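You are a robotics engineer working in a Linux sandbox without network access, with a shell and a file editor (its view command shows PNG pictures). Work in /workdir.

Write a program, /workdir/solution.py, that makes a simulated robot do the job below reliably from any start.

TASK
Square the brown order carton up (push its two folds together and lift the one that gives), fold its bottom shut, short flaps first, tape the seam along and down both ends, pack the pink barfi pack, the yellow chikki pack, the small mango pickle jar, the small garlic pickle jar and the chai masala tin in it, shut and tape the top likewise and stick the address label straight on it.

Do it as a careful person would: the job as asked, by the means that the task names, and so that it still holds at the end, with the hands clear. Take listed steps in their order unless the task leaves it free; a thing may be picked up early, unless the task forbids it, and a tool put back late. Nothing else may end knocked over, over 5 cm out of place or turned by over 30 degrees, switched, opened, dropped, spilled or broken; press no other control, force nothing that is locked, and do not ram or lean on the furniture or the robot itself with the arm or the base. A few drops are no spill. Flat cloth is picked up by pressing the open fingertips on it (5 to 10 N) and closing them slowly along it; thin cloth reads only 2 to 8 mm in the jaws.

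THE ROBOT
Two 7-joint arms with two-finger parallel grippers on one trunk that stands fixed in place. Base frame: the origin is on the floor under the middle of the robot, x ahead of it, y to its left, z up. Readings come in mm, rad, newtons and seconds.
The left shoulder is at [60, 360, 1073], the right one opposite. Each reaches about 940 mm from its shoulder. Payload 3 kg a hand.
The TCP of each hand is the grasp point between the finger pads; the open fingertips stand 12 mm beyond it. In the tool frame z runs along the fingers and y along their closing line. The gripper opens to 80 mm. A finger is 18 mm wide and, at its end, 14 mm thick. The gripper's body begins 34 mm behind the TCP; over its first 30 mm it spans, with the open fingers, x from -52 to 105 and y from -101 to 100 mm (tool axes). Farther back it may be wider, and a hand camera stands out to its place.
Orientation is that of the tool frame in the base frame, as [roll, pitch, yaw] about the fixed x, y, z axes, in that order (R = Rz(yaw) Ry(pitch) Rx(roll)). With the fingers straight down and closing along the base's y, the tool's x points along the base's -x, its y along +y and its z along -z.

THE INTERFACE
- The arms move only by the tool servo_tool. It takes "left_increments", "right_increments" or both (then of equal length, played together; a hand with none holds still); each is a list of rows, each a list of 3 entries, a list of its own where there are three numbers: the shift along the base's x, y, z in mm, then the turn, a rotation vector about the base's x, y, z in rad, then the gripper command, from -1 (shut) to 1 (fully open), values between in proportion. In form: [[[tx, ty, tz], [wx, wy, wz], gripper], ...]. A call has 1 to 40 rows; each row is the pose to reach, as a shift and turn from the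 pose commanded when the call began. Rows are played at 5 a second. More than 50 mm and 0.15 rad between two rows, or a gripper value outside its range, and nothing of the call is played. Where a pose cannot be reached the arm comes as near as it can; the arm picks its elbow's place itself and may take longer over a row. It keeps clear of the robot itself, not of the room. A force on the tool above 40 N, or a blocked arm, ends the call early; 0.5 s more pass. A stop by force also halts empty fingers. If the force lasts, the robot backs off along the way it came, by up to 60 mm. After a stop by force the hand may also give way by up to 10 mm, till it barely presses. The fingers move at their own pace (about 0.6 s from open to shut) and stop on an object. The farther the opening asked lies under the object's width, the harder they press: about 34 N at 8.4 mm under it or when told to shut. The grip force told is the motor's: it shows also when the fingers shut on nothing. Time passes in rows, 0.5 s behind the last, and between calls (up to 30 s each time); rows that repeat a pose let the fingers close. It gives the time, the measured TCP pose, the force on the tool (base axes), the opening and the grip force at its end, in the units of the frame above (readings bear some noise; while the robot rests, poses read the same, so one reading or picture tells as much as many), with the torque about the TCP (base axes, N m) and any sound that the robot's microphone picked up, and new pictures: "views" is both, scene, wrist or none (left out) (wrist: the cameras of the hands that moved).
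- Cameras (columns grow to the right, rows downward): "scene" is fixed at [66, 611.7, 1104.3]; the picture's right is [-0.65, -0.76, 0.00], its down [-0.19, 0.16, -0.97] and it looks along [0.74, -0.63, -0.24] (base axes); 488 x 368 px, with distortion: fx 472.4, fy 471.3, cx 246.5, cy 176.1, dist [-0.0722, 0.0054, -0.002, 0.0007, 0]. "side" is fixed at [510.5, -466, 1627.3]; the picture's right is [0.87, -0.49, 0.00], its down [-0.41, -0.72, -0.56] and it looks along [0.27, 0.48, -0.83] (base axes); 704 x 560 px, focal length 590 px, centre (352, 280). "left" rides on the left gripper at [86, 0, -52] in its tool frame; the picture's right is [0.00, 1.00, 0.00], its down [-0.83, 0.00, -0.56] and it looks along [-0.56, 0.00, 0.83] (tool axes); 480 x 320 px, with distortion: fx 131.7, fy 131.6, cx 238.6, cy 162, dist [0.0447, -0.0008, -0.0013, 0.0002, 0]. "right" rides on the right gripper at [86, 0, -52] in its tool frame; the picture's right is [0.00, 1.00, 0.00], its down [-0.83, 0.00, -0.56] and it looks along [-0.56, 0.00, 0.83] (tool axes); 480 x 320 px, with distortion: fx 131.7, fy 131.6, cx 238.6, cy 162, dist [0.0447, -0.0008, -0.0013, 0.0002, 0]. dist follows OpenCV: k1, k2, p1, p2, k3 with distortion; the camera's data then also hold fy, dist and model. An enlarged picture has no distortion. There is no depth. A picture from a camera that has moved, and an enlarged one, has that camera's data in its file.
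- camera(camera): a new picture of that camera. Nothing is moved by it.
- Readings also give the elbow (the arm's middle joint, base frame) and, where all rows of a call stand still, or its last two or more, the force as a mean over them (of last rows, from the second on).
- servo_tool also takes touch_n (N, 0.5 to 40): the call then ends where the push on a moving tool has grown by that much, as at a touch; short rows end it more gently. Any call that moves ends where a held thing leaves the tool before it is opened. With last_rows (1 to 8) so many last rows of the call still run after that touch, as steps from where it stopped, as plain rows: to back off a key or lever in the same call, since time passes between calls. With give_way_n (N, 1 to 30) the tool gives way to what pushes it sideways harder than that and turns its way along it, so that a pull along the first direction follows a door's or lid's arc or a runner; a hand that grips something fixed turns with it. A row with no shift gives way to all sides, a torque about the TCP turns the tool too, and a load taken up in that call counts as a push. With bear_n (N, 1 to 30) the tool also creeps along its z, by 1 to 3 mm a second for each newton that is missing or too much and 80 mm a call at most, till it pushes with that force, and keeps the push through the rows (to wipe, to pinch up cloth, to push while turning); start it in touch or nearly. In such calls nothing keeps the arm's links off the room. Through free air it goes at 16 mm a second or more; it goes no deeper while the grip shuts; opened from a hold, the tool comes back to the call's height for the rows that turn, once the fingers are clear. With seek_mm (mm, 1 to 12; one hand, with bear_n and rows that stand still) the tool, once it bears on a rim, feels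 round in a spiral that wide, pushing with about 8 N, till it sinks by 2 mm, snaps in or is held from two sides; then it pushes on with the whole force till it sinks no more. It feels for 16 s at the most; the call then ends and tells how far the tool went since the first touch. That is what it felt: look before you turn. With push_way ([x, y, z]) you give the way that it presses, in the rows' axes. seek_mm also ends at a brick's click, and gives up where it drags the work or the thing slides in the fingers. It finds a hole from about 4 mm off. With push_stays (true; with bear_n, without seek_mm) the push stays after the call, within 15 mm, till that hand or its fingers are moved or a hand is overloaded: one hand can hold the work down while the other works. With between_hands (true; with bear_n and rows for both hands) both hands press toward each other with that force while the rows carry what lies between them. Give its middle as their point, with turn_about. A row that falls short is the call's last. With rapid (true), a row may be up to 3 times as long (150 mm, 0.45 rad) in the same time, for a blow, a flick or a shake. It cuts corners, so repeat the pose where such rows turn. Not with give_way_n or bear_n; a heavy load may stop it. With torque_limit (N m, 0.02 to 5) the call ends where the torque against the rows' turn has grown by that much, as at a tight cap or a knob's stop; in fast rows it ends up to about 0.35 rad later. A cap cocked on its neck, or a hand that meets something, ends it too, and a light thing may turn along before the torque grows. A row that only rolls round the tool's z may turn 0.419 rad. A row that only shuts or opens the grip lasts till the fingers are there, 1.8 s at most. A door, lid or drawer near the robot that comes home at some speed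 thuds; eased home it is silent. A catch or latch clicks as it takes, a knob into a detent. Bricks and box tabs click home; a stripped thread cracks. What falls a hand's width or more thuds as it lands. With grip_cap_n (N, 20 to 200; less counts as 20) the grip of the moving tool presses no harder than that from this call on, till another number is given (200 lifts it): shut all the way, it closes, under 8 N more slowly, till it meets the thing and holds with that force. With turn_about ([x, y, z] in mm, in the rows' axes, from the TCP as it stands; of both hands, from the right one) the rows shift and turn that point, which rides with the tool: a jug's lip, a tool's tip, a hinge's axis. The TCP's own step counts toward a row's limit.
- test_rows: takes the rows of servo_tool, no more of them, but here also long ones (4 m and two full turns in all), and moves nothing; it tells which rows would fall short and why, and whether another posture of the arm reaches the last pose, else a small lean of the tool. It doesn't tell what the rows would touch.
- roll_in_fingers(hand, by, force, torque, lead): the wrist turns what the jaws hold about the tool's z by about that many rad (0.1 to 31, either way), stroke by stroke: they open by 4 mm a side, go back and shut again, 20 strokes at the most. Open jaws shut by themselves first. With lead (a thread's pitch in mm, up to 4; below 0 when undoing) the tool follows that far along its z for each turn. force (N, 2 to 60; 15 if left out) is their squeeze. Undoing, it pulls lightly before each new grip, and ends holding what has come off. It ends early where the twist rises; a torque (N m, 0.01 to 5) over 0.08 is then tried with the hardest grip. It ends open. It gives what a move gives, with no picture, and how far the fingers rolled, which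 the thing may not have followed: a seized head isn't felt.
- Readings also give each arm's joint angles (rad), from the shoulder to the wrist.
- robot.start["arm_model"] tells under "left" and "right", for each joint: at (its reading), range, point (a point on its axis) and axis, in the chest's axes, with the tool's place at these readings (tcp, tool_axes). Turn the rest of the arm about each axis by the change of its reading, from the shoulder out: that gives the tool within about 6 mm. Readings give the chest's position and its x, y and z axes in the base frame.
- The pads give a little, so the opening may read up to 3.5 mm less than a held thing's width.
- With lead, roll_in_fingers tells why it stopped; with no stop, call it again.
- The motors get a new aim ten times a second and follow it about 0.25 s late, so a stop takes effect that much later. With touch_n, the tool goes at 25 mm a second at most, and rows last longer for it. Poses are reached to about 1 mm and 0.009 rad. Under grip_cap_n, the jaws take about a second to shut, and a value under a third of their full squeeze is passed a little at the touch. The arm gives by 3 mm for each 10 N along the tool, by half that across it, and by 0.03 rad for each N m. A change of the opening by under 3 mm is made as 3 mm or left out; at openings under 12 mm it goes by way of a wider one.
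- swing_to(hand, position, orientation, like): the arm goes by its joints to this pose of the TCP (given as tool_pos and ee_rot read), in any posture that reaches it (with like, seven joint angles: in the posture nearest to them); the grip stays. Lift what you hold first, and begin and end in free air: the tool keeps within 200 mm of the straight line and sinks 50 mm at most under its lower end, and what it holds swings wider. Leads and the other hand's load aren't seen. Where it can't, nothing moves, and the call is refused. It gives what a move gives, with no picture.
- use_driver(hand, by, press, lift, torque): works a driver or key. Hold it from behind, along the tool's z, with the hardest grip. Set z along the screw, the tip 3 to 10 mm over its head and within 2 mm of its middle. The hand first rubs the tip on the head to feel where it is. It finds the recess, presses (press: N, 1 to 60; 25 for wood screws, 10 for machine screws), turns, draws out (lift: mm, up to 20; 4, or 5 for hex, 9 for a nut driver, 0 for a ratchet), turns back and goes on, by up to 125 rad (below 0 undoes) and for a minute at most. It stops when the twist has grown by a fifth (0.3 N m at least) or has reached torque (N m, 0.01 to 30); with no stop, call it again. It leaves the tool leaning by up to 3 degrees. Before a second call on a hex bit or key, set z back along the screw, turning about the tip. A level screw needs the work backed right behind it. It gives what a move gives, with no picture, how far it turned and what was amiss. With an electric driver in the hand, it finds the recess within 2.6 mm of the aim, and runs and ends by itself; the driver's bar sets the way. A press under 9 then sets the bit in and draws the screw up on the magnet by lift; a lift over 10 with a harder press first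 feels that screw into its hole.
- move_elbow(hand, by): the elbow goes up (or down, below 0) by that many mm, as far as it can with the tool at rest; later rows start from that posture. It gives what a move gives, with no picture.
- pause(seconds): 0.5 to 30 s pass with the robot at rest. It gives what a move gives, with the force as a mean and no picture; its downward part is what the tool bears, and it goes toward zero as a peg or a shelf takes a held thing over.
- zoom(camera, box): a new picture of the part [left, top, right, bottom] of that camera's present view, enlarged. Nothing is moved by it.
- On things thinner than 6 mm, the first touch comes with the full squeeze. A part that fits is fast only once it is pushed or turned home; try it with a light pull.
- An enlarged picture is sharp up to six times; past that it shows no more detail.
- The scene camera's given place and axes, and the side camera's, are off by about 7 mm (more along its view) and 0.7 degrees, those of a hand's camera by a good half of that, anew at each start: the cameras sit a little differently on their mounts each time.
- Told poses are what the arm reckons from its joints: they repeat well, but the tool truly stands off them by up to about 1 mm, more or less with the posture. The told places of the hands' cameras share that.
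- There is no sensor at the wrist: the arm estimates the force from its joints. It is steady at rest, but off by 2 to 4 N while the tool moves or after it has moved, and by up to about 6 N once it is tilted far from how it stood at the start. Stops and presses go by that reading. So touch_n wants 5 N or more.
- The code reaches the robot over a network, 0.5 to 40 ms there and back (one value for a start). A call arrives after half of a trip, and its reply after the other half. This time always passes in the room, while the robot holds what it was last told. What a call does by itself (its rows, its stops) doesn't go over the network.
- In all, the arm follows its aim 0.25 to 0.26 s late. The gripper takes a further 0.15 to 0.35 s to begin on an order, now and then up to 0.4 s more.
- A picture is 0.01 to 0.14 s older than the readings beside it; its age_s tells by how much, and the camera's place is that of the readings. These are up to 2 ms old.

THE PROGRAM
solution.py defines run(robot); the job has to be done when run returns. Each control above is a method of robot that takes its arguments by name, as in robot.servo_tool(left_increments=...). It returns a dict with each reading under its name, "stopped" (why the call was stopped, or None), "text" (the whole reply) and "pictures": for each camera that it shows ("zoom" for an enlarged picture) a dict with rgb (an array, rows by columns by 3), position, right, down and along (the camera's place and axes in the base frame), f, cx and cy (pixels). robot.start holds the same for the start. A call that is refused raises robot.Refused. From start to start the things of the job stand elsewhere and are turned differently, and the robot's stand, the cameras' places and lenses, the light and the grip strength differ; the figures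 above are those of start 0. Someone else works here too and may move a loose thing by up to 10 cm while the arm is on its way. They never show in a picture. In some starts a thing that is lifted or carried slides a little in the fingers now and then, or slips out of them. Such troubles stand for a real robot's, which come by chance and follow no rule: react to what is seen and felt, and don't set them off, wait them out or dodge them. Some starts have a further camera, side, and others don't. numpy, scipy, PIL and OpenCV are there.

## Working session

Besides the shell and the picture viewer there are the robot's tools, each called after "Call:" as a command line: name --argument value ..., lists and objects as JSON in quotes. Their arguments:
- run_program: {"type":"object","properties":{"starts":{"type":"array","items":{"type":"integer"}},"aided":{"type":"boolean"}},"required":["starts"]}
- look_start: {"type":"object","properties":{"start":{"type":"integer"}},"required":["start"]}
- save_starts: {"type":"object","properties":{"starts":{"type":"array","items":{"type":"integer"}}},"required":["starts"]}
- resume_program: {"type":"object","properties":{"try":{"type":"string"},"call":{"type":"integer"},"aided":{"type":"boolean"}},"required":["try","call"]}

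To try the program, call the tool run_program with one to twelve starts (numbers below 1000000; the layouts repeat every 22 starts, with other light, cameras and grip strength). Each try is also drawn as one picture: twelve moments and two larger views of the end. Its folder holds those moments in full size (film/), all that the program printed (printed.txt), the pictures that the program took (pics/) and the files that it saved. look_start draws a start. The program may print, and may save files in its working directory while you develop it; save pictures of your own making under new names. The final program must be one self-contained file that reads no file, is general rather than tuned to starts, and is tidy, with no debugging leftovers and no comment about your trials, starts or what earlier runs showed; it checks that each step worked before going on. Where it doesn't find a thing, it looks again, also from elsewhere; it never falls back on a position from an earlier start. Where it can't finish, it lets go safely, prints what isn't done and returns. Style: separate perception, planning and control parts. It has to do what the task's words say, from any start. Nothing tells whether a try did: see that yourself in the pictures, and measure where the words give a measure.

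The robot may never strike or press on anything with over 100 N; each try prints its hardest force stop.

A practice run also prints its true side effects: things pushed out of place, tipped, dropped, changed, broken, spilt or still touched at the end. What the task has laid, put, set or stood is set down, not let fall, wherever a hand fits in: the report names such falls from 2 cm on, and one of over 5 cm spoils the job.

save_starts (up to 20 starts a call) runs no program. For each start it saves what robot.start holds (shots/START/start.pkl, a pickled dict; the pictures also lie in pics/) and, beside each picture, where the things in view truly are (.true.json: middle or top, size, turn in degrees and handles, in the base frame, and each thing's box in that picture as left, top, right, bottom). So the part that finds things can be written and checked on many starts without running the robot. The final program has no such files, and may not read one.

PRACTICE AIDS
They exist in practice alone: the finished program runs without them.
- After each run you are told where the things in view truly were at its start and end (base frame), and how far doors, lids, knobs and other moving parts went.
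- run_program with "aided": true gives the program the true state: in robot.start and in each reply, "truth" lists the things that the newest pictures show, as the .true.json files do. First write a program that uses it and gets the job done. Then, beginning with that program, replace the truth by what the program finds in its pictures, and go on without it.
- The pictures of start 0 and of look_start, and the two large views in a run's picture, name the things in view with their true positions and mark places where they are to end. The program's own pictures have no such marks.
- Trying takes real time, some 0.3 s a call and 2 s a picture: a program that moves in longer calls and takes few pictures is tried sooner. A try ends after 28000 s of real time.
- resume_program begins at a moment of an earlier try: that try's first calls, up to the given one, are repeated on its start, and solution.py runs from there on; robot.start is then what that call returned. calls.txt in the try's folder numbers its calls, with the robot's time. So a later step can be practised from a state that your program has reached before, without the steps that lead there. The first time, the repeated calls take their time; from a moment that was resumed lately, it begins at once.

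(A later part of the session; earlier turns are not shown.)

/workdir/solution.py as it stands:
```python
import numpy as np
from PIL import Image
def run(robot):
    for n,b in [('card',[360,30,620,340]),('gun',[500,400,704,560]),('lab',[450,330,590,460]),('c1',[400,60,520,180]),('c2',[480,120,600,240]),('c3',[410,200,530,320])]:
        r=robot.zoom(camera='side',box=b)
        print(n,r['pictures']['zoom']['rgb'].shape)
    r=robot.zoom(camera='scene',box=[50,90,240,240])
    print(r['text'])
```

View /tmp/a.png

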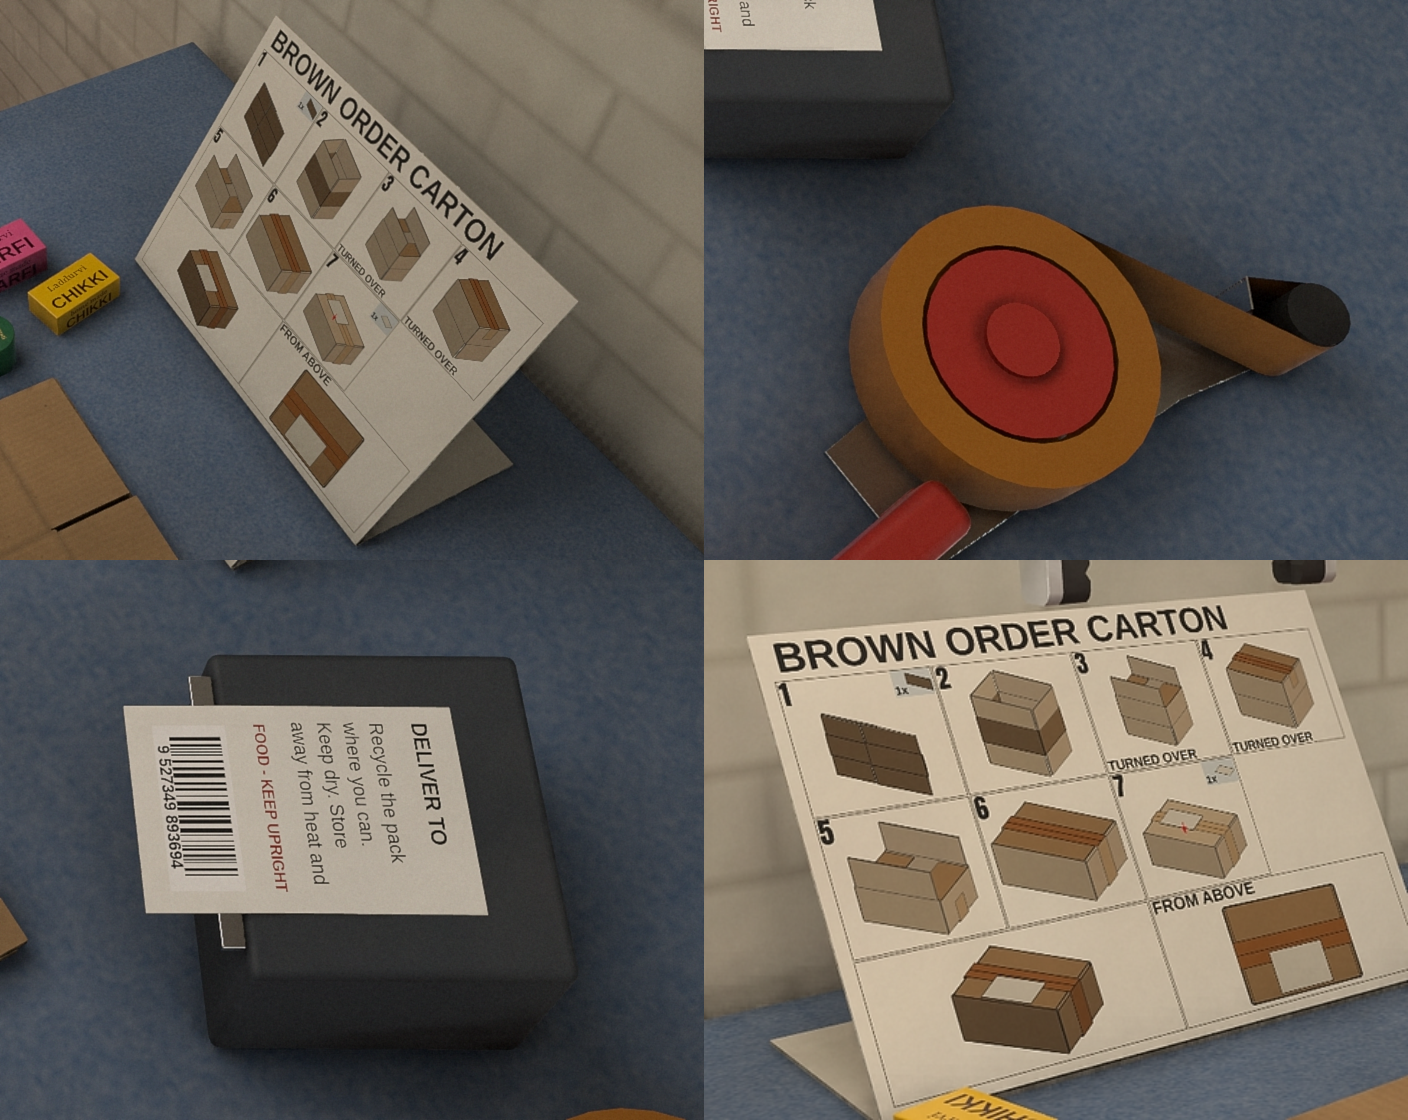

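View /tmp/b.png

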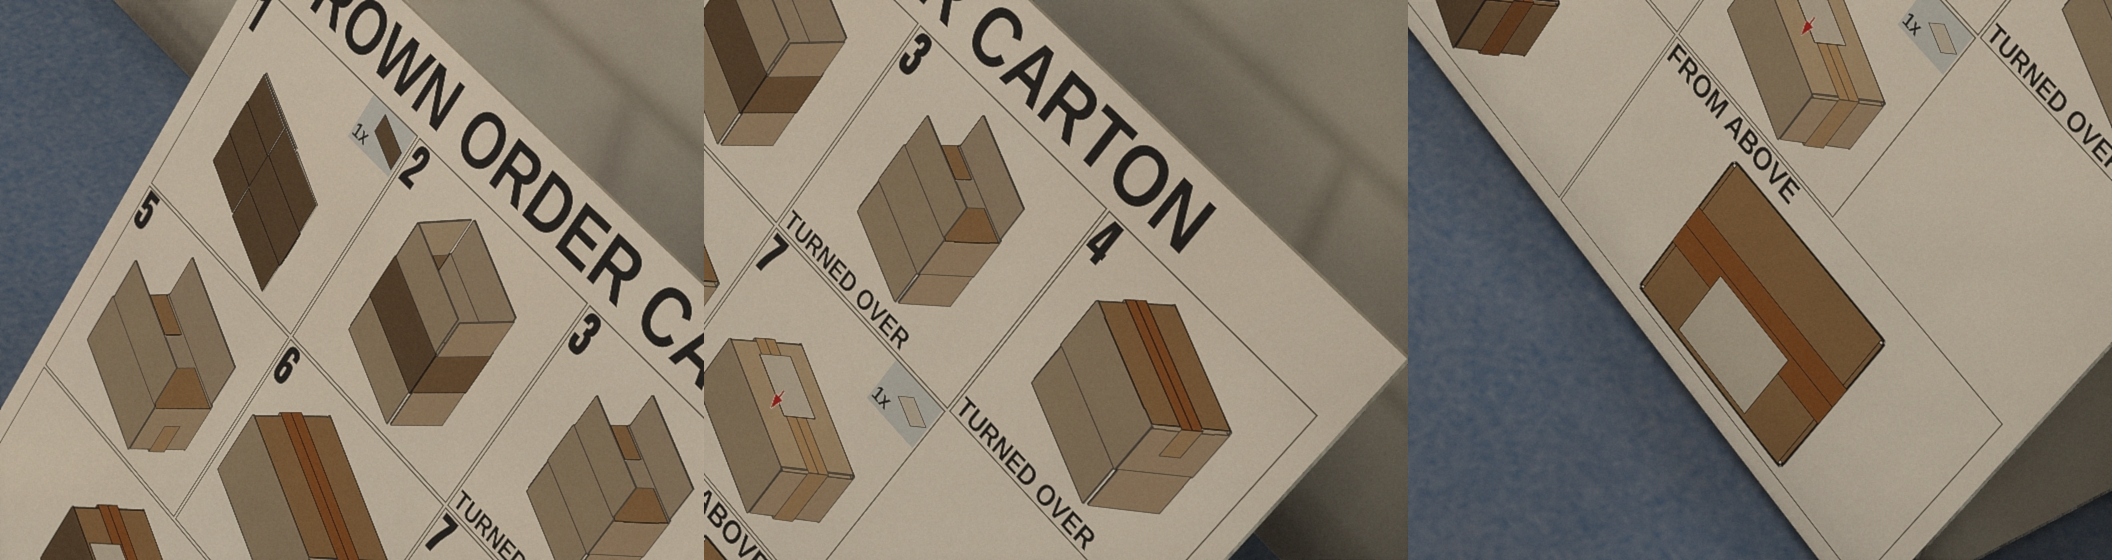

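```bash
mkdir -p /workdir/dev; cd /workdir/dev; cat > base.py <<'E'
import numpy as np, cv2, json, pickle, time
from scipy.spatial.transform import Rotation as Rot
X,Y,Z=np.eye(3)
def unit(v):
    v=np.asarray(v,float); return v/np.linalg.norm(v)
def rot(axis,deg): return Rot.from_rotvec(unit(axis)*np.radians(deg)).as_matrix()
def frame(z,y=None,x=None):
    z=unit(z)
    if y is not None:
        x=unit(np.cross(y,z))
    else:
        x=unit(np.asarray(x,float)-z*np.dot(x,z))
    return np.column_stack([x,np.cross(z,x),z])
def rv(R): return Rot.from_matrix(R).as_rotvec()
DOWN=frame(-Z,y=Y)
def V(*a): return np.array(a,float)
np.set_printoptions(precision=1,suppress=True,linewidth=200)
class Bot:
    def __init__(s,robot):
        s.r=robot; s.last=robot.start; s.cmd={}; s.g={}; s.n=0
        for h in('left','right'):
            s.sync(h); w=s.last[h+'_width']
            s.g[h]=-1. if s.last[h+'_grasp_force']>5 else w/40-1
    def pos(s,h): return np.array(s.last[h+'_tool_pos'],float)
    def R(s,h): return Rot.from_euler('xyz',s.last[h+'_ee_rot']).as_matrix()
    def F(s,h): return np.array(s.last[h+'_force'],float)
    def sync(s,h): s.cmd[h]=(s.pos(h),s.R(h))
    def go(s,left=None,right=None,step=30,turn=.12,hold=0,quiet=False,**kw):
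        """left/right: list of (p,R,g); None entries keep"""
        W={h:([w] if isinstance(w,tuple) else w) for h,w in(('left',left),('right',right)) if w is not None}
        n=len(next(iter(W.values())))
        cur={h:(*s.cmd[h],s.g[h]) for h in W}; rows={h:[] for h in W}
        for i in range(n):
            nx={}
            for h in W:
                w=tuple(W[h][i])+(None,None)
                nx[h]=tuple(cur[h][k] if w[k] is None else (np.array(w[k],float) if k<2 else w[k]) for k in range(3))
            m=max(1,*[int(np.ceil(max(np.linalg.norm(nx[h][0]-cur[h][0])/step,np.linalg.norm(rv(nx[h][1]@cur[h][1].T))/turn)-1e-6)) for h in W])
            for h in W:
                d=rv(nx[h][1]@cur[h][1].T)
                for k in range(1,m+1):
                    rows[h].append((cur[h][0]+(nx[h][0]-cur[h][0])*k/m,Rot.from_rotvec(d*k/m).as_matrix()@cur[h][1],nx[h][2]))
            cur=nx
        for h in W: rows[h]+=[rows[h][-1]]*hold
        N=len(next(iter(rows.values()))); views=kw.pop('views',None)
        for a in range(0,N,40):
            args={h+'_increments':[[(p-s.cmd[h][0]).tolist(),rv(R@s.cmd[h][1].T).tolist(),float(g)] for p,R,g in rows[h][a:a+40]] for h in W}
            if views and a+40>=N: args['views']=views
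            s.last=s.r.servo_tool(**args,**kw); s.n+=1
            for h in W:
                p,R,g=rows[h][a:a+40][-1]; s.cmd[h]=(p,R); s.g[h]=g
            extra=[l for l in s.last['text'].split('\n') if not l.startswith(('time_s','left_','right_','chest'))]
            if not quiet or s.last['stopped']:
                print(f"#{s.n} t={s.last['time_s']:.0f}",*[f"{h[0]} {s.pos(h)} e{s.pos(h)-s.cmd[h][0]} a{np.degrees(np.linalg.norm(rv(s.R(h)@s.cmd[h][1].T))):.1f} F{s.F(h)} w{s.last[h+'_width']}" for h in W],s.last['stopped'] or '',' '.join(extra)[:300])
            if s.last['stopped'] or 'bear_n' in kw or 'give_way_n' in kw:
                for h in W: s.sync(h)
                if s.last['stopped']: break
        return s.last
    def grip(s,h,g,**kw): return s.go(**{h:(None,None,g)},hold=3,**kw)
    def swing(s,h,p,R,like=None):
        kw={} if like is None else dict(like=list(map(float,like)))
        s.last=s.r.swing_to(hand=h,position=list(map(float,p)),orientation=Rot.from_matrix(R).as_euler('xyz').tolist(),**kw); s.n+=1
        s.sync(h); print(f'#{s.n} swing',h,s.pos(h),np.round(s.last[h+'_joint angles'],2).tolist(),s.last['stopped'])
    def cam(s,c):
        r=s.r.camera(camera=c); s.n+=1; s.truth=r.get('truth'); return r['pictures'][c]
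    def zoom(s,c,box):
        r=s.r.zoom(camera=c,box=[int(b) for b in box]); s.n+=1; s.truth=r.get('truth'); return r['pictures']['zoom']
    def zoom_at(s,c,p,size,pic=None):
        pic=pic or s.r.start['pictures'][c]
        d=np.array(p)-pic['position']; z=d@pic['along']; u=pic['cx']+pic['f']*(d@pic['right'])/z; v=pic['cy']+pic['f']*(d@pic['down'])/z
        H,W=pic['rgb'].shape[:2]; a=min(size*pic['f']/z/2,W/2); b=a*H/W
        u=np.clip(u,a,W-a); v=np.clip(v,b,H-b)
        return s.zoom(c,[u-a,v-b,u+a,v+b])
    def tell(s,*keys):
        T=s.truth; T=T['things'] if isinstance(T,dict) else T
        o=[]
        for t in T or []:
            n=t['name'].replace('brown order carton','C')
            if keys and not any(k in n for k in keys): continue
            if 'now' in t: o.append(f"{n[2:]}={t['now']:.0f}")
            else: o.append(f"{n} {t.get('centre',t.get('top'))} yaw{t.get('yaw')} tilt{t.get('tilt')}")
        print('   T:','; '.join(o))
        return {t['name']:t for t in T or []}
E
cat > mk.sh <<'E'
#!/bin/bash
cd /workdir/dev; cat base.py "$@" > ../solution.py
E
chmod +x mk.sh
cat > mont.py <<'E'
import sys,glob,cv2,numpy as np
# usage: mont.py run cols width pattern/indices
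run=sorted(glob.glob('/workdir/runs/*'))[-1] if sys.argv[1]=='-' else glob.glob(f'/workdir/runs/{sys.argv[1]}*')[0]
cols=int(sys.argv[2]); W=int(sys.argv[3])
fs=sorted(f for f in glob.glob(run+'/pics/*.png') if not f.split('/')[-1].startswith('000'))
if len(sys.argv)>4:
    a=sys.argv[4]
    if a.startswith('film'): 
        fs=sorted(glob.glob(run+'/film/*.*g')); 
        if len(sys.argv)>5: fs=[fs[int(i)] for i in sys.argv[5].split(',')]
    elif ':' in a: fs=eval(f'fs[{a}]')
    elif a[0].isalpha(): fs=[f for f in fs if a in f.split('/')[-1]]
    else: fs=[fs[int(i)] for i in a.split(',')]
ims=[]
for f in fs:
    im=cv2.imread(f); im=cv2.resize(im,(W,int(W*im.shape[0]/im.shape[1])),interpolation=cv2.INTER_AREA if W<im.shape[1] else cv2.INTER_CUBIC)
    cv2.putText(im,f.split('/')[-1][:-4],(3,14),0,.5,(0,255,255),1); ims.append(im)
rows=[]
for i in range(0,len(ims),cols):
    r=ims[i:i+cols]; H=max(x.shape[0] for x in r)
    r=[np.pad(x,((0,H-x.shape[0]),(0,0),(0,0))) for x in r]+[np.zeros((H,W,3),np.uint8)]*(cols-len(r))
    rows.append(np.hstack(r))
cv2.imwrite('/tmp/a.png',np.vstack(rows)); print(run,len(fs))
E
cat > e1.py <<'E'
def run(robot):
    b=Bot(robot)
    tilt=rot(Y,34)@DOWN   # camera looks straight down
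    b.go(right=(V(700,-480,1000),tilt))
    print(b.last['text'])
    p=b.cam('right'); print(p['position'],p['along']); T=b.tell('gun','feeder'); print(T.get('red tape gun'))
    b.zoom('right',[120,80,360,240])
    b.go(right=(V(850,-470,880),tilt))
    b.cam('right'); b.zoom('right',[160,100,320,206])
    b.zoom_at('side',b.pos('right')+V(0,0,50),400)
    b.zoom_at('scene',b.pos('right')+V(0,0,50),400)
    b.zoom_at('scene',b.pos('left')+V(0,0,20),330)
E
./mk.sh e1.py
```

```text
(no output)
```

Call:
run_program --starts '[0]' --aided true

```text
start 0: the program ran to its end; ended at 5 s after 9 calls; force stops 0; side effects: none; picture: runs/003_start0/film.png
truly, at the start (base frame, mm): brown order carton middle [666.0, 41.0, 742.0], turned -91.0 degrees; pink barfi pack middle [820.0, 323.0, 758.0], turned 4.0 degrees; brown order carton inside top [622.0, 42.0, 828.0], turned -91.0 degrees; yellow chikki pack middle [874.0, 240.0, 755.0], turned 12.0 degrees; small mango pickle jar middle [638.0, 236.0, 761.0], turned -77.0 degrees; small garlic pickle jar middle [715.0, 328.0, 761.0], turned -95.0 degrees; chai masala tin middle [759.0, 214.0, 761.0], turned -94.0 degrees; address label middle [885.0, -272.0, 815.0], turned -120.0 degrees; brown order carton back bottom flap middle [569.0, -127.0, 752.0], turned to 0.0 degrees (shut 90.0, open 0.0); brown order carton right bottom flap middle [572.0, -162.0, 745.0], turned to -0.0 degrees (shut 90.0, open 0.0); brown order carton back wall middle [663.0, -129.0, 752.0], turned to 178.0 degrees (shut 90.0, open 0.0); brown order carton front bottom flap middle [573.0, 43.0, 742.0], turned to 0.0 degrees (shut 90.0, open 0.0); brown order carton right wall middle [662.0, -164.0, 745.0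], turned to 2.0 degrees (shut 90.0, open 0.0); brown order carton left bottom flap middle [577.0, 78.0, 749.0], turned to 0.0 degrees (shut 90.0, open 0.0); brown order carton left wall middle [667.0, 76.0, 749.0], turned to 2.0 degrees (shut 90.0, open 0.0); brown order carton back top flap middle [757.0, -131.0, 752.0], turned to 0.0 degrees (shut 90.0, open 0.0)
truly, at the end (base frame, mm): brown order carton middle [666.0, 41.0, 742.0], turned -91.0 degrees; pink barfi pack middle [820.0, 323.0, 758.0], turned 4.0 degrees; brown order carton inside top [622.0, 42.0, 828.0], turned -91.0 degrees; yellow chikki pack middle [874.0, 240.0, 755.0], turned 12.0 degrees; small mango pickle jar middle [638.0, 236.0, 761.0], turned -77.0 degrees; small garlic pickle jar middle [715.0, 328.0, 761.0], turned -95.0 degrees; chai masala tin middle [759.0, 214.0, 761.0], turned -94.0 degrees; address label middle [885.0, -272.0, 815.0], turned -120.0 degrees; red tape gun middle [859.0, -463.0, 769.0], turned 5.0 degrees; label feeder middle [907.0, -285.0, 777.0], turned -120.0 degrees; brown order carton right top flap middle [752.0, -166.0, 745.0], turned to -0.0 degrees (shut 90.0, open 0.0); brown order carton right wall middle [662.0, -164.0, 745.0], turned to 2.0 degrees (shut 90.0, open 0.0); brown order carton left bottom flap middle [577.0, 78.0, 749.0], turned to 0.0 degrees (shut 90.0, open 0.0); brown order carton back top flap middle [757.0, -131.0, 752.0], turned to 0.0 degrees (shut 90.0, open 0.0); brown order carton right bottom flap middle [572.0, -162.0, 745.0], turned to -0.0 degrees (shut 90.0, open 0.0); brown order carton back wall middle [663.0, -129.0, 752.0], turned to 178.0 degrees (shut 90.0, open 0.0)
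truly, parts that move: brown order carton back bottom flap turns from 90 (shut) to 0 (open) degrees: 0 at the start, 0 to 0 on the way, 0 at the end; brown order carton right bottom flap turns from 90 (shut) to 0 (open) degrees: -0 at the start, -0 to -0 on the way, -0 at the end; brown order carton back wall turns from 90 (shut) to 0 (open) degrees: 178 at the start, 178 to 178 on the way, 178 at the end; brown order carton front bottom flap turns from 90 (shut) to 0 (open) degrees: 0 at the start, 0 to 0 on the way, 0 at the end; brown order carton right wall turns from 90 (shut) to 0 (open) degrees: 2 at the start, 2 to 2 on the way, 2 at the end; brown order carton left bottom flap turns from 90 (shut) to 0 (open) degrees: 0 at the start, 0 to 0 on the way, 0 at the end; brown order carton left wall turns from 90 (shut) to 0 (open) degrees: 2 at the start, 2 to 2 on the way, 2 at the end; brown order carton back top flap turns from 90 (shut) to 0 (open) degrees: 0 at the start, 0 to 0 on the way, 0 at the end
#1 t=4 r [ 700.8 -480.   999.5] e[ 0.8  0.  -0.5] a0.1 F[ 0.  -2.  -3.3] w80.0  right joints allow a turn about the tool's z of: [2.443, -3.665]
time_s: 3.7
left_tool_pos: [530.8, 310.6, 1080.4]
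left_ee_rot: [3.141, 0.002, 3.14]
left_force: [-0.2, -1.0, 0.2]
left_wrist_torque: [-0.1, -0.11, -0.02]
left_width: 80.0
left_grasp_force: 0.1
left_joint angles: [0.016, -0.23, 0.086, 2.302, 0.021, 1.068, 0.086]
left_elbow: [68.0, 353.0, 1399.0]
right_tool_pos: [700.8, -480.0, 999.5]
right_ee_rot: [-3.141, -0.592, 3.14]
right_force: [0.0, -2.0, -3.3]
right_wrist_torque: [0.13, 0.12, -0.12]
right_width: 80.0
right_grasp_force: 0.1
right_joint angles: [-0.075, 0.911, -0.161, 0.834, 0.012, 1.984, -0.209]
right_elbow: [357.9, -395.9, 1203.2]
right joints allow a turn about the tool's z of: [2.443, -3.665]
chest position: [0.3, -0.2, 1073.0]
chest axes: [[1.0, -0.0001, -0.0003], [0.0001, 1.0, 0.0001], [0.0003, -0.0001, 1.0]]
[ 657.8 -480.  1091.5] [ 0. -0. -1.]
   T: red tape gun [859.0, -463.0, 769.0] yaw5.0 tilt0; label feeder [907.0, -285.0, 777.0] yaw-120.0 tilt0
{'name': 'red tape gun', 'centre': [859.0, -463.0, 769.0], 'size': [307.0, 125.0, 58.0], 'yaw': 5.0, 'tilt': 0, 'foot_top_z': [740.0, 798.0], 'handles': [[767.0, -489.0, 769.0]]}
#4 t=5 r [ 715.8 -478.8  987. ] e[-134.2   -8.8  107. ] a0.2 F[ 0.2 -2.5 -1.6] w80.0  right hand out of reach, approached as far as the arm can: row 1 (row 1: the arm is stretched; short by 7.0 mm and 0.0 rad) right joints allow a turn about the tool's z of: [2.269, -3.491]
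```

```bash
cd /workdir; cat $(ls -d runs/*|tail -1)/printed.txt | cut -c1-400; python3 dev/mont.py - 3 560
```

```text
#1 t=4 r [ 700.8 -480.   999.5] e[ 0.8  0.  -0.5] a0.1 F[ 0.  -2.  -3.3] w80.0  right joints allow a turn about the tool's z of: [2.443, -3.665]
time_s: 3.7
left_tool_pos: [530.8, 310.6, 1080.4]
left_ee_rot: [3.141, 0.002, 3.14]
left_force: [-0.2, -1.0, 0.2]
left_wrist_torque: [-0.1, -0.11, -0.02]
left_width: 80.0
left_grasp_force: 0.1
left_joint angles: [0.016, -0.23, 0.086, 2.302, 0.021, 1.068, 0.086]
left_elbow: [68.0, 353.0, 1399.0]
right_tool_pos: [700.8, -480.0, 999.5]
right_ee_rot: [-3.141, -0.592, 3.14]
right_force: [0.0, -2.0, -3.3]
right_wrist_torque: [0.13, 0.12, -0.12]
right_width: 80.0
right_grasp_force: 0.1
right_joint angles: [-0.075, 0.911, -0.161, 0.834, 0.012, 1.984, -0.209]
right_elbow: [357.9, -395.9, 1203.2]
right joints allow a turn about the tool's z of: [2.443, -3.665]
chest position: [0.3, -0.2, 1073.0]
chest axes: [[1.0, -0.0001, -0.0003], [0.0001, 1.0, 0.0001], [0.0003, -0.0001, 1.0]]
[ 657.8 -480.  1091.5] [ 0. -0. -1.]
   T: red tape gun [859.0, -463.0, 769.0] yaw5.0 tilt0; label feeder [907.0, -285.0, 777.0] yaw-120.0 tilt0
{'name': 'red tape gun', 'centre': [859.0, -463.0, 769.0], 'size': [307.0, 125.0, 58.0], 'yaw': 5.0, 'tilt': 0, 'foot_top_z': [740.0, 798.0], 'handles': [[767.0, -489.0, 769.0]]}
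#4 t=5 r [ 715.8 -478.8  987. ] e[-134.2   -8.8  107. ] a0.2 F[ 0.2 -2.5 -1.6] w80.0  right hand out of reach, approached as far as the arm can: row 1 (row 1: the arm is stretched; short by 7.0 mm and 0.0 rad) right joints allow a turn about the tool's z of: [2.269, -3.491]
/workdir/runs/003_start0 7
```

View /tmp/a.png

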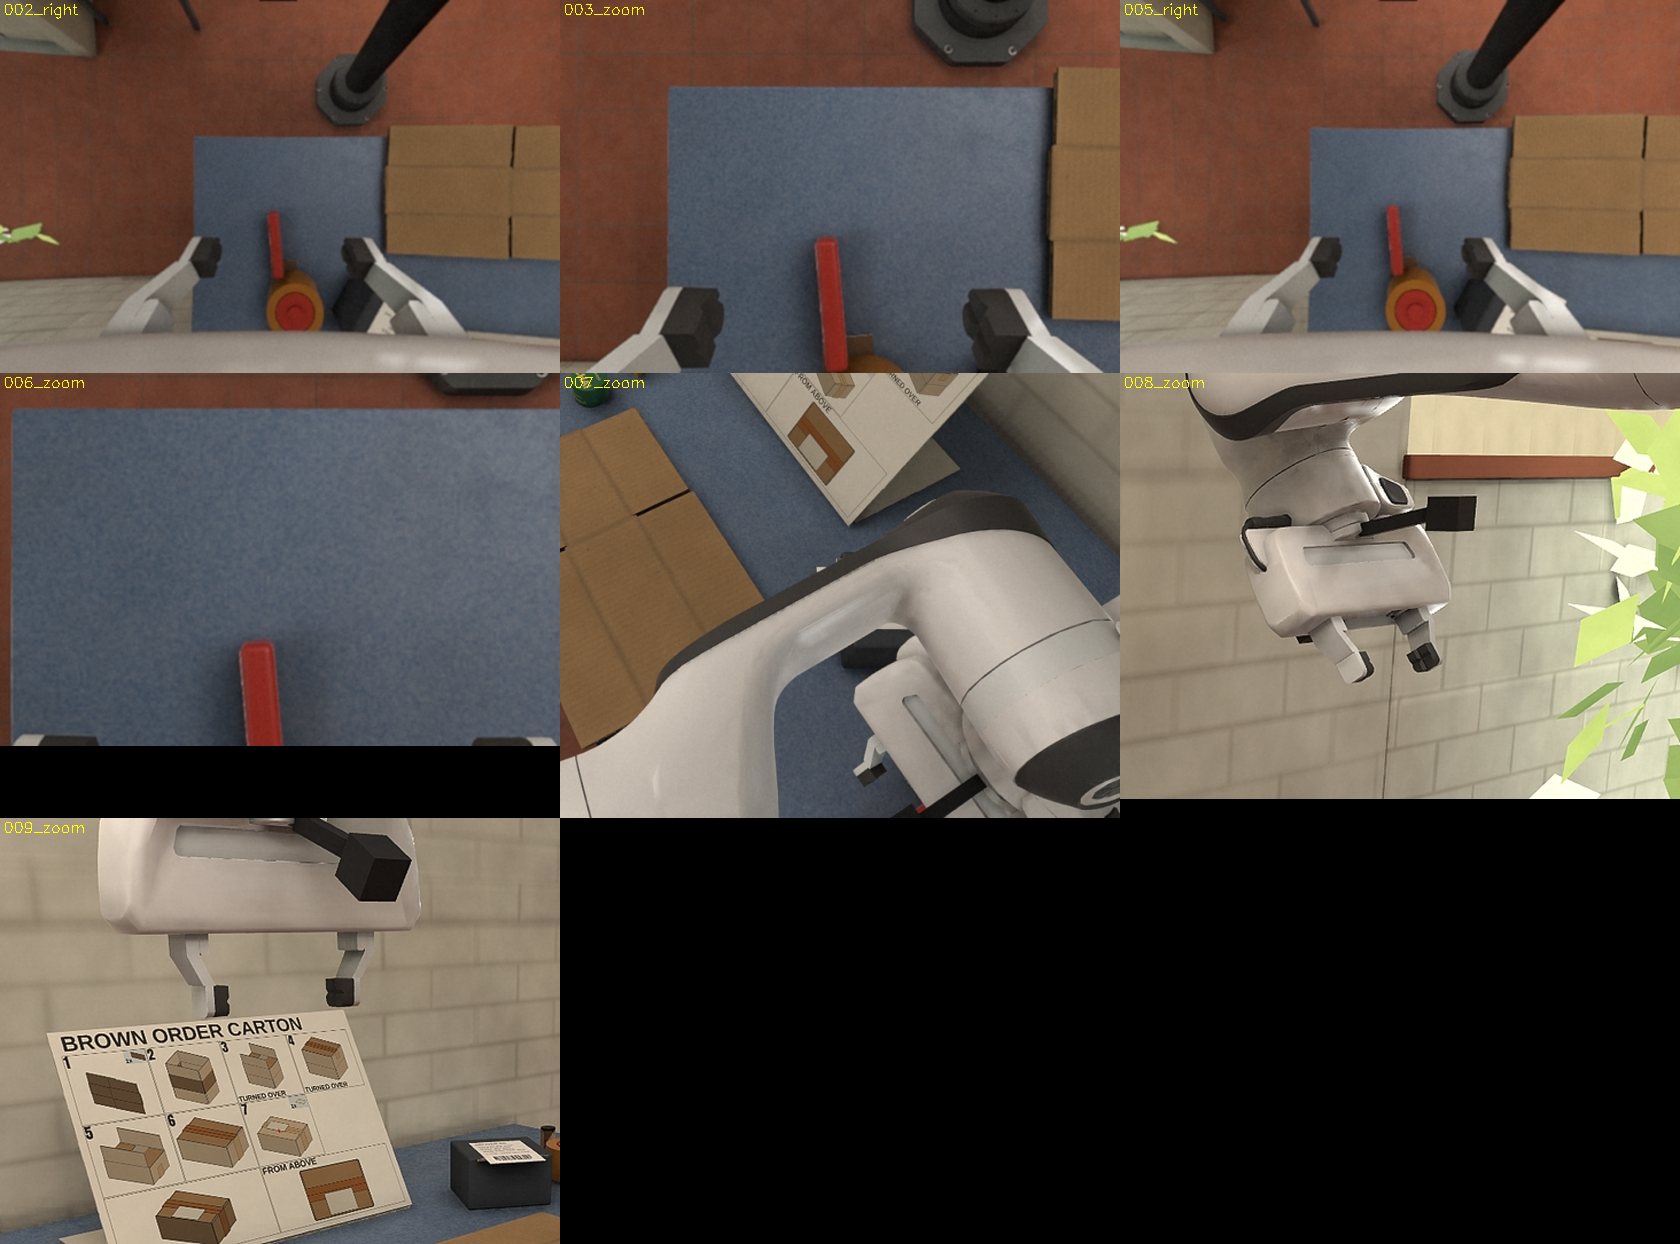

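```bash
cd /workdir/dev; pip list 2>/dev/null | tail -n +3 | tr -s ' ' | tr '\n' ';'; cat > e1.py <<'E'
def run(robot):
    b=Bot(robot)
    b.go(right=(V(800,-470,930),DOWN),quiet=True)
    p=b.cam('right')
    b.zoom_at('right',V(860,-470,770),420,p)
    b.zoom_at('right',V(970,-440,770),160,p)
    b.go(right=(V(800,-560,850),rot(Z,35)@DOWN),quiet=True)
    p=b.cam('right')
    b.zoom_at('right',V(960,-440,770),200,p)
    b.go(right=(V(800,-560,930),rot(Z,35)@DOWN),quiet=True)
    b.go(right=(V(820,-380,930),rot(Z,-15)@DOWN),quiet=True)
    b.go(right=(V(830,-380,850),rot(Z,-15)@DOWN),quiet=True)
    p=b.cam('right')
    b.zoom_at('right',V(980,-440,770),160,p)
    b.go(right=(V(600,-380,950),DOWN),quiet=True)
    b.zoom('side',[586,440,704,534])
E
./mk.sh e1.py
```

```text
(no output)
```

Call:
run_program --starts '[0]'

```text
start 0: the program ran to its end; ended at 12 s after 14 calls; force stops 0; side effects: none; picture: runs/004_start0/film.png
truly, at the start (base frame, mm): brown order carton middle [666.0, 41.0, 742.0], turned -91.0 degrees; pink barfi pack middle [820.0, 323.0, 758.0], turned 4.0 degrees; brown order carton inside top [622.0, 42.0, 828.0], turned -91.0 degrees; yellow chikki pack middle [874.0, 240.0, 755.0], turned 12.0 degrees; small mango pickle jar middle [638.0, 236.0, 761.0], turned -77.0 degrees; small garlic pickle jar middle [715.0, 328.0, 761.0], turned -95.0 degrees; chai masala tin middle [759.0, 214.0, 761.0], turned -94.0 degrees; address label middle [885.0, -272.0, 815.0], turned -120.0 degrees; brown order carton back bottom flap middle [569.0, -127.0, 752.0], turned to 0.0 degrees (shut 90.0, open 0.0); brown order carton right bottom flap middle [572.0, -162.0, 745.0], turned to -0.0 degrees (shut 90.0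, open 0.0); brown order carton back wall middle [663.0, -129.0, 752.0], turned to 178.0 degrees (shut 90.0, open 0.0); brown order carton front bottom flap middle [573.0, 43.0, 742.0], turned to 0.0 degrees (shut 90.0, open 0.0); brown order carton right wall middle [662.0, -164.0, 745.0], turned to 2.0 degrees (shut 90.0, open 0.0); brown order carton left bottom flap middle [577.0, 78.0, 749.0], turned to 0.0 degrees (shut 90.0, open 0.0); brown order carton left wall middle [667.0, 76.0, 749.0], turned to 2.0 degrees (shut 90.0, open 0.0); brown order carton back top flap middle [757.0, -131.0, 752.0], turned to 0.0 degrees (shut 90.0, open 0.0)
truly, at the end (base frame, mm): brown order carton middle [666.0, 41.0, 742.0], turned -91.0 degrees; pink barfi pack middle [820.0, 323.0, 758.0], turned 4.0 degrees; brown order carton inside top [622.0, 42.0, 828.0], turned -91.0 degrees; yellow chikki pack middle [874.0, 240.0, 755.0], turned 12.0 degrees; small mango pickle jar middle [638.0, 236.0, 761.0], turned -77.0 degrees; small garlic pickle jar middle [715.0, 328.0, 761.0], turned -95.0 degrees; chai masala tin middle [759.0, 214.0, 761.0], turned -94.0 degrees; address label middle [885.0, -272.0, 815.0], turned -120.0 degrees; brown order carton right bottom flap middle [572.0, -162.0, 745.0], turned to -0.0 degrees (shut 90.0, open 0.0); brown order carton right wall middle [662.0, -164.0, 745.0], turned to 2.0 degrees (shut 90.0, open 0.0); brown order carton back bottom flap middle [569.0, -127.0, 752.0], turned to 0.0 degrees (shut 90.0, open 0.0); brown order carton back wall middle [663.0, -129.0, 752.0], turned to 178.0 degrees (shut 90.0, open 0.0); brown order carton right top flap middle [752.0, -166.0, 745.0], turned to -0.0 degrees (shut 90.0, open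 0.0); red tape gun middle [859.0, -463.0, 769.0], turned 5.0 degrees; brown order carton back top flap middle [757.0, -131.0, 752.0], turned to 0.0 degrees (shut 90.0, open 0.0); label feeder middle [907.0, -285.0, 777.0], turned -120.0 degrees
truly, parts that move: brown order carton back bottom flap turns from 90 (shut) to 0 (open) degrees: 0 at the start, 0 to 0 on the way, 0 at the end; brown order carton right bottom flap turns from 90 (shut) to 0 (open) degrees: -0 at the start, -0 to -0 on the way, -0 at the end; brown order carton back wall turns from 90 (shut) to 0 (open) degrees: 178 at the start, 178 to 178 on the way, 178 at the end; brown order carton front bottom flap turns from 90 (shut) to 0 (open) degrees: 0 at the start, 0 to 0 on the way, 0 at the end; brown order carton right wall turns from 90 (shut) to 0 (open) degrees: 2 at the start, 2 to 2 on the way, 2 at the end; brown order carton left bottom flap turns from 90 (shut) to 0 (open) degrees: 0 at the start, 0 to 0 on the way, 0 at the end; brown order carton left wall turns from 90 (shut) to 0 (open) degrees: 2 at the start, 2 to 2 on the way, 2 at the end; brown order carton back top flap turns from 90 (shut) to 0 (open) degrees: 0 at the start, 0 to 0 on the way, 0 at the end
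```

```bash
cd /workdir; python3 dev/mont.py - 3 600 zoom
```

```text
/workdir/runs/004_start0 5
```

View /tmp/a.png

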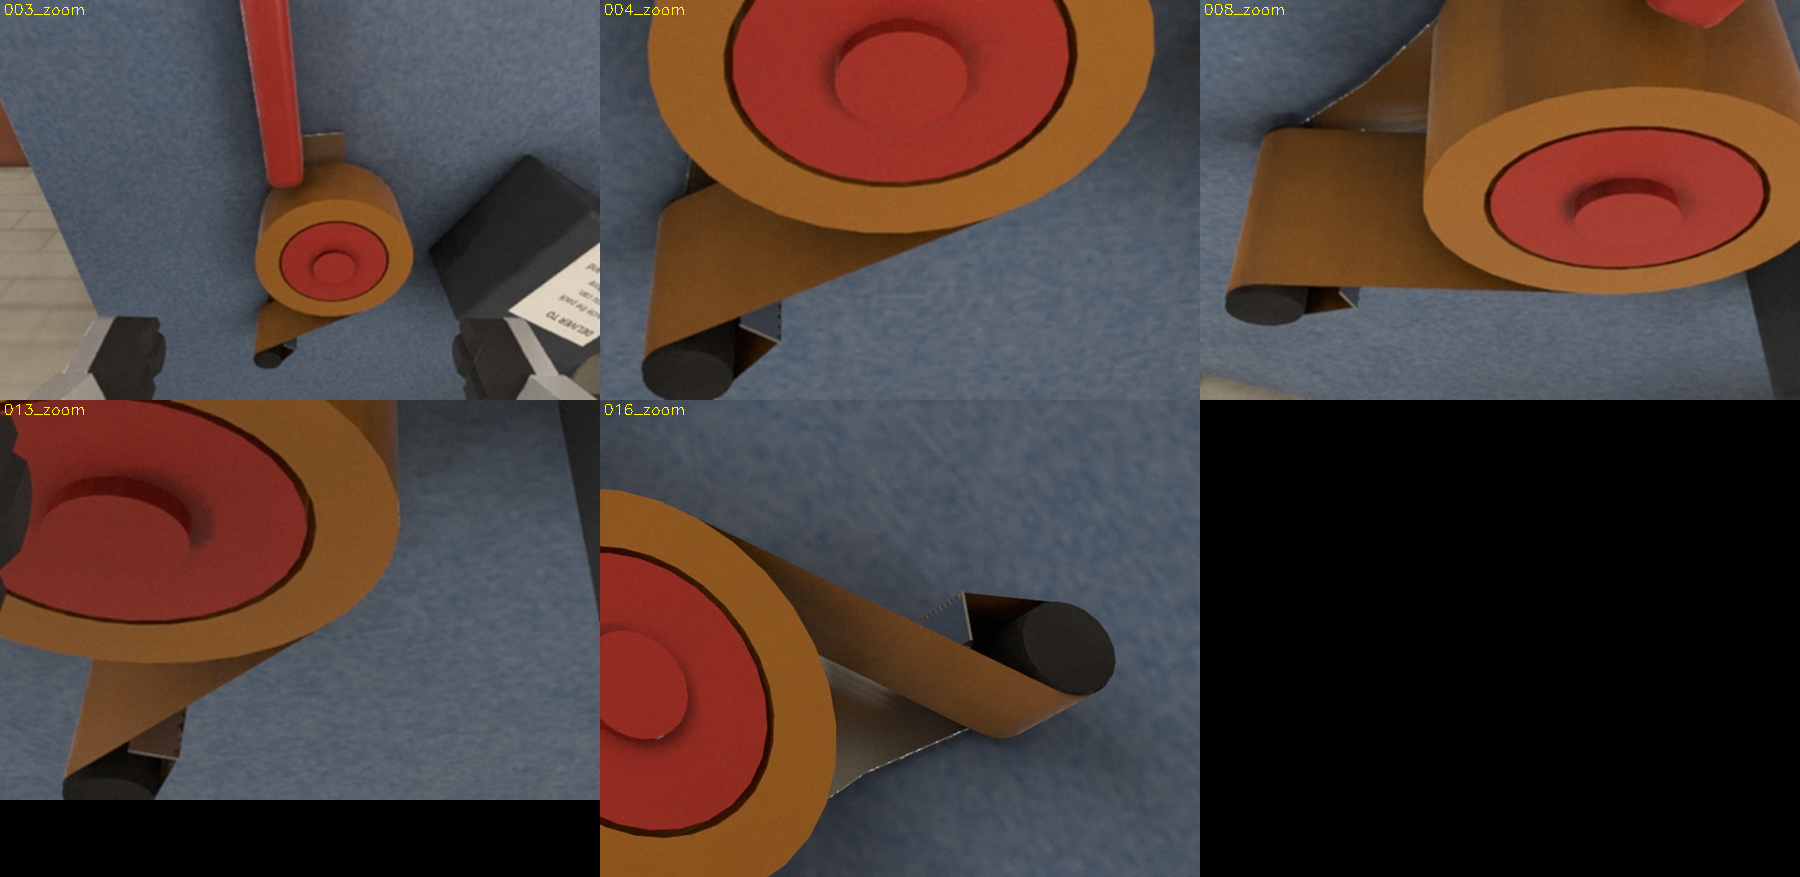

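```bash
cd /workdir/dev; cat > viz.py <<'E'
import cv2,json,numpy as np,glob
def load(path):
    path=path if path.endswith('.png') else path+'.png'
    d=json.load(open(path[:-4]+'.json')); d['rgb']=cv2.imread(path)[:,:,::-1]
    for k in('position','right','down','along'): d[k]=np.array(d[k],float)
    return d
def project(pic,P):
    d=np.asarray(P,float)-pic['position']; z=d@pic['along']; x=d@pic['right']/z; y=d@pic['down']/z
    if pic.get('dist') is not None:
        k1,k2,p1,p2,k3=pic['dist']; r=x*x+y*y; f=1+k1*r+k2*r*r+k3*r**3
        x,y=x*f+2*p1*x*y+p2*(r+2*x*x),y*f+p1*(r+2*y*y)+2*p2*x*y
    return np.stack([pic['cx']+pic['f']*x,pic['cy']+pic.get('fy',pic['f'])*y],-1)
def plane(pic,o,eu,ev,ur,vr,s=2,grid=10):
    u=np.arange(ur[0],ur[1],1/s); v=np.arange(vr[1],vr[0],-1/s)
    P=np.array(o)+u[None,:,None]*np.array(eu)+v[:,None,None]*np.array(ev)
    m=project(pic,P).astype(np.float32)-.5
    im=cv2.remap(np.ascontiguousarray(pic['rgb'][:,:,::-1]),m[...,0],m[...,1],cv2.INTER_CUBIC)
    if grid:
        g=im.copy()
        for a in range(int(np.ceil(ur[0]/grid))*grid,int(ur[1]),grid):
            cv2.line(g,(int((a-ur[0])*s),0),(int((a-ur[0])*s),im.shape[0]),(255,255,255),1)
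        for a in range(int(np.ceil(vr[0]/grid))*grid,int(vr[1]),grid):
            cv2.line(g,(0,int((vr[1]-a)*s)),(im.shape[1],int((vr[1]-a)*s)),(255,255,255),1)
        im=cv2.addWeighted(im,.8,g,.2,0)
        for a in range(int(np.ceil(ur[0]/grid/2))*grid*2,int(ur[1]),grid*2): cv2.putText(im,str(a),(int((a-ur[0])*s),12),0,.4,(0,255,255),1)
        for a in range(int(np.ceil(vr[0]/grid/2))*grid*2,int(vr[1]),grid*2): cv2.putText(im,str(a),(0,int((vr[1]-a)*s)),0,.4,(0,255,255),1)
    return im
def R(n): return glob.glob(f'/workdir/runs/{n}*')[0]+'/pics/'
E
python3 - <<'E'
from viz import *
a=np.radians(5); eu=[np.cos(a),np.sin(a),0]; ev=[-np.sin(a),np.cos(a),0]
p=load(R('004')+'003_zoom'); q=load(R('002')+'002_zoom'); print(p['position'],q['position'])
A=plane(p,[767,-489,793],eu,ev,(-90,270),(-40,100),3.5)
B=plane(q,[767,-489,793],eu,ev,(-90,270),(-40,100),3.5)
cv2.imwrite('/tmp/a.png',np.vstack([A,B]))
E
```

```text
[ 713.1 -470.1  983.8] [ 510.5 -466.  1627.3]
```

View /tmp/a.png

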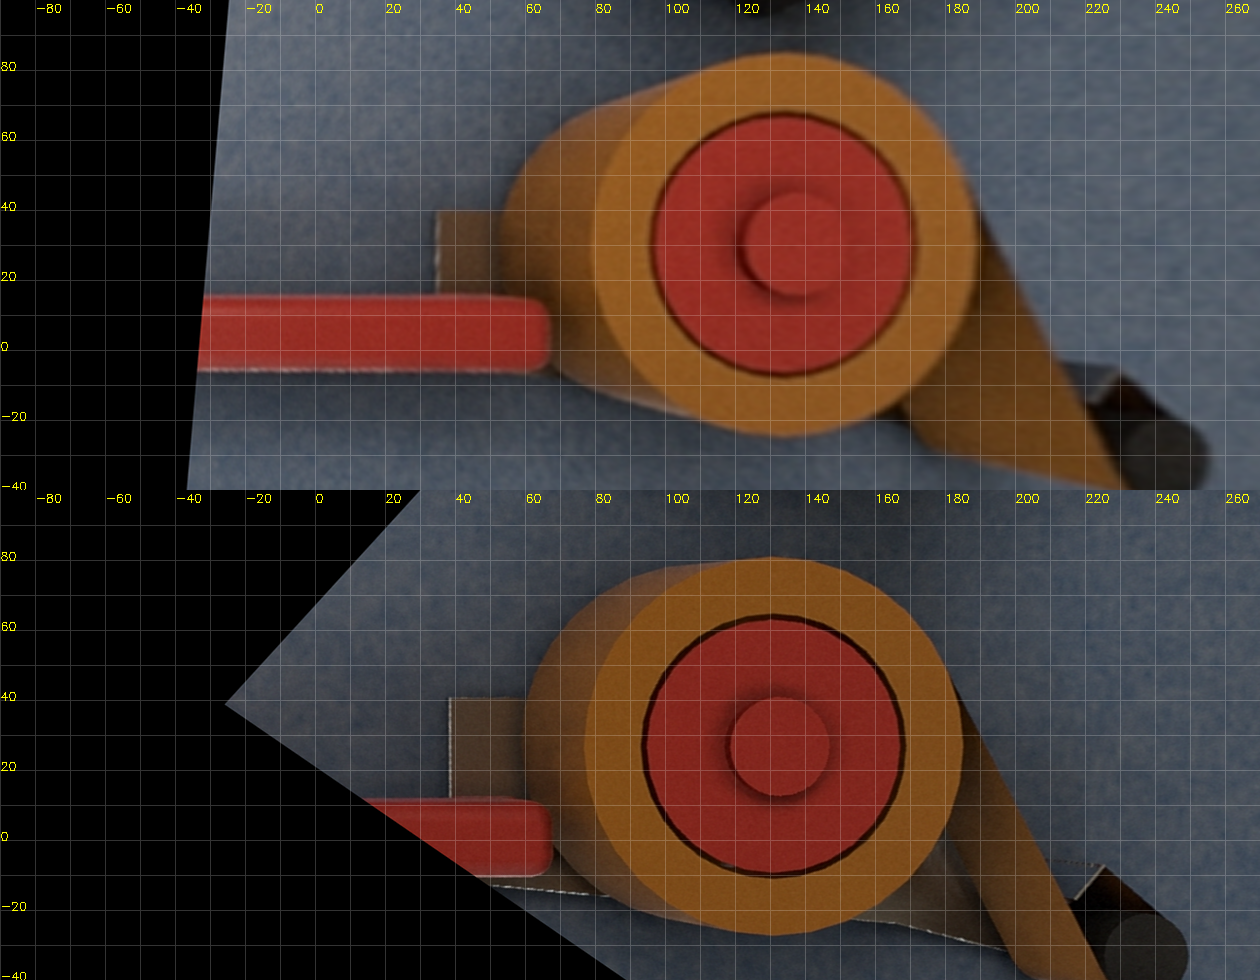

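```bash
cd /workdir/dev; cat > e2.py <<'E'
def run(robot):
    b=Bot(robot)
    C=rot(Z,-1); O=V(666,41,740)
    P=lambda x,y,z: O+C@V(x,y,z)
    RL=C@rot(Z,-90)@DOWN; RR=C@rot(X,18)@DOWN
    # right: outer pad point
    def rt(p): return p-RR@V(0,-40,6)
    gl=.2
    b.go(left=(P(0,136,120),RL,gl),right=(rt(P(0,-305,120)),RR,1),quiet=True)
    b.go(left=(P(0,136,14),),right=(rt(P(0,-305,9)),),step=15,hold=2)
    b.go(left=(P(0,129,14),),step=3,hold=2)
    b.zoom_at('side',P(0,-290,20),200)
    b.go(right=(rt(P(0,-275,9)),),step=2,touch_n=8)
    b.go(right=(None,),hold=2); print(b.F('left'))
    p0=b.cmd['right'][0]
    for th in (10,20,30,45,55):
        t=np.radians(th)
        b.go(right=(p0+C@V(0,170*(1-np.cos(t)),170*np.sin(t)),),step=6,hold=2); print(b.F('left'))
        b.zoom_at('scene',P(0,-60,60),600); b.tell('wall')
    b.go(right=(b.cmd['right'][0]+V(0,-60,60),),step=10,hold=2)
    b.zoom_at('scene',P(0,-60,60),600); b.tell('wall')
E
./mk.sh e2.py
```

```text
(no output)
```

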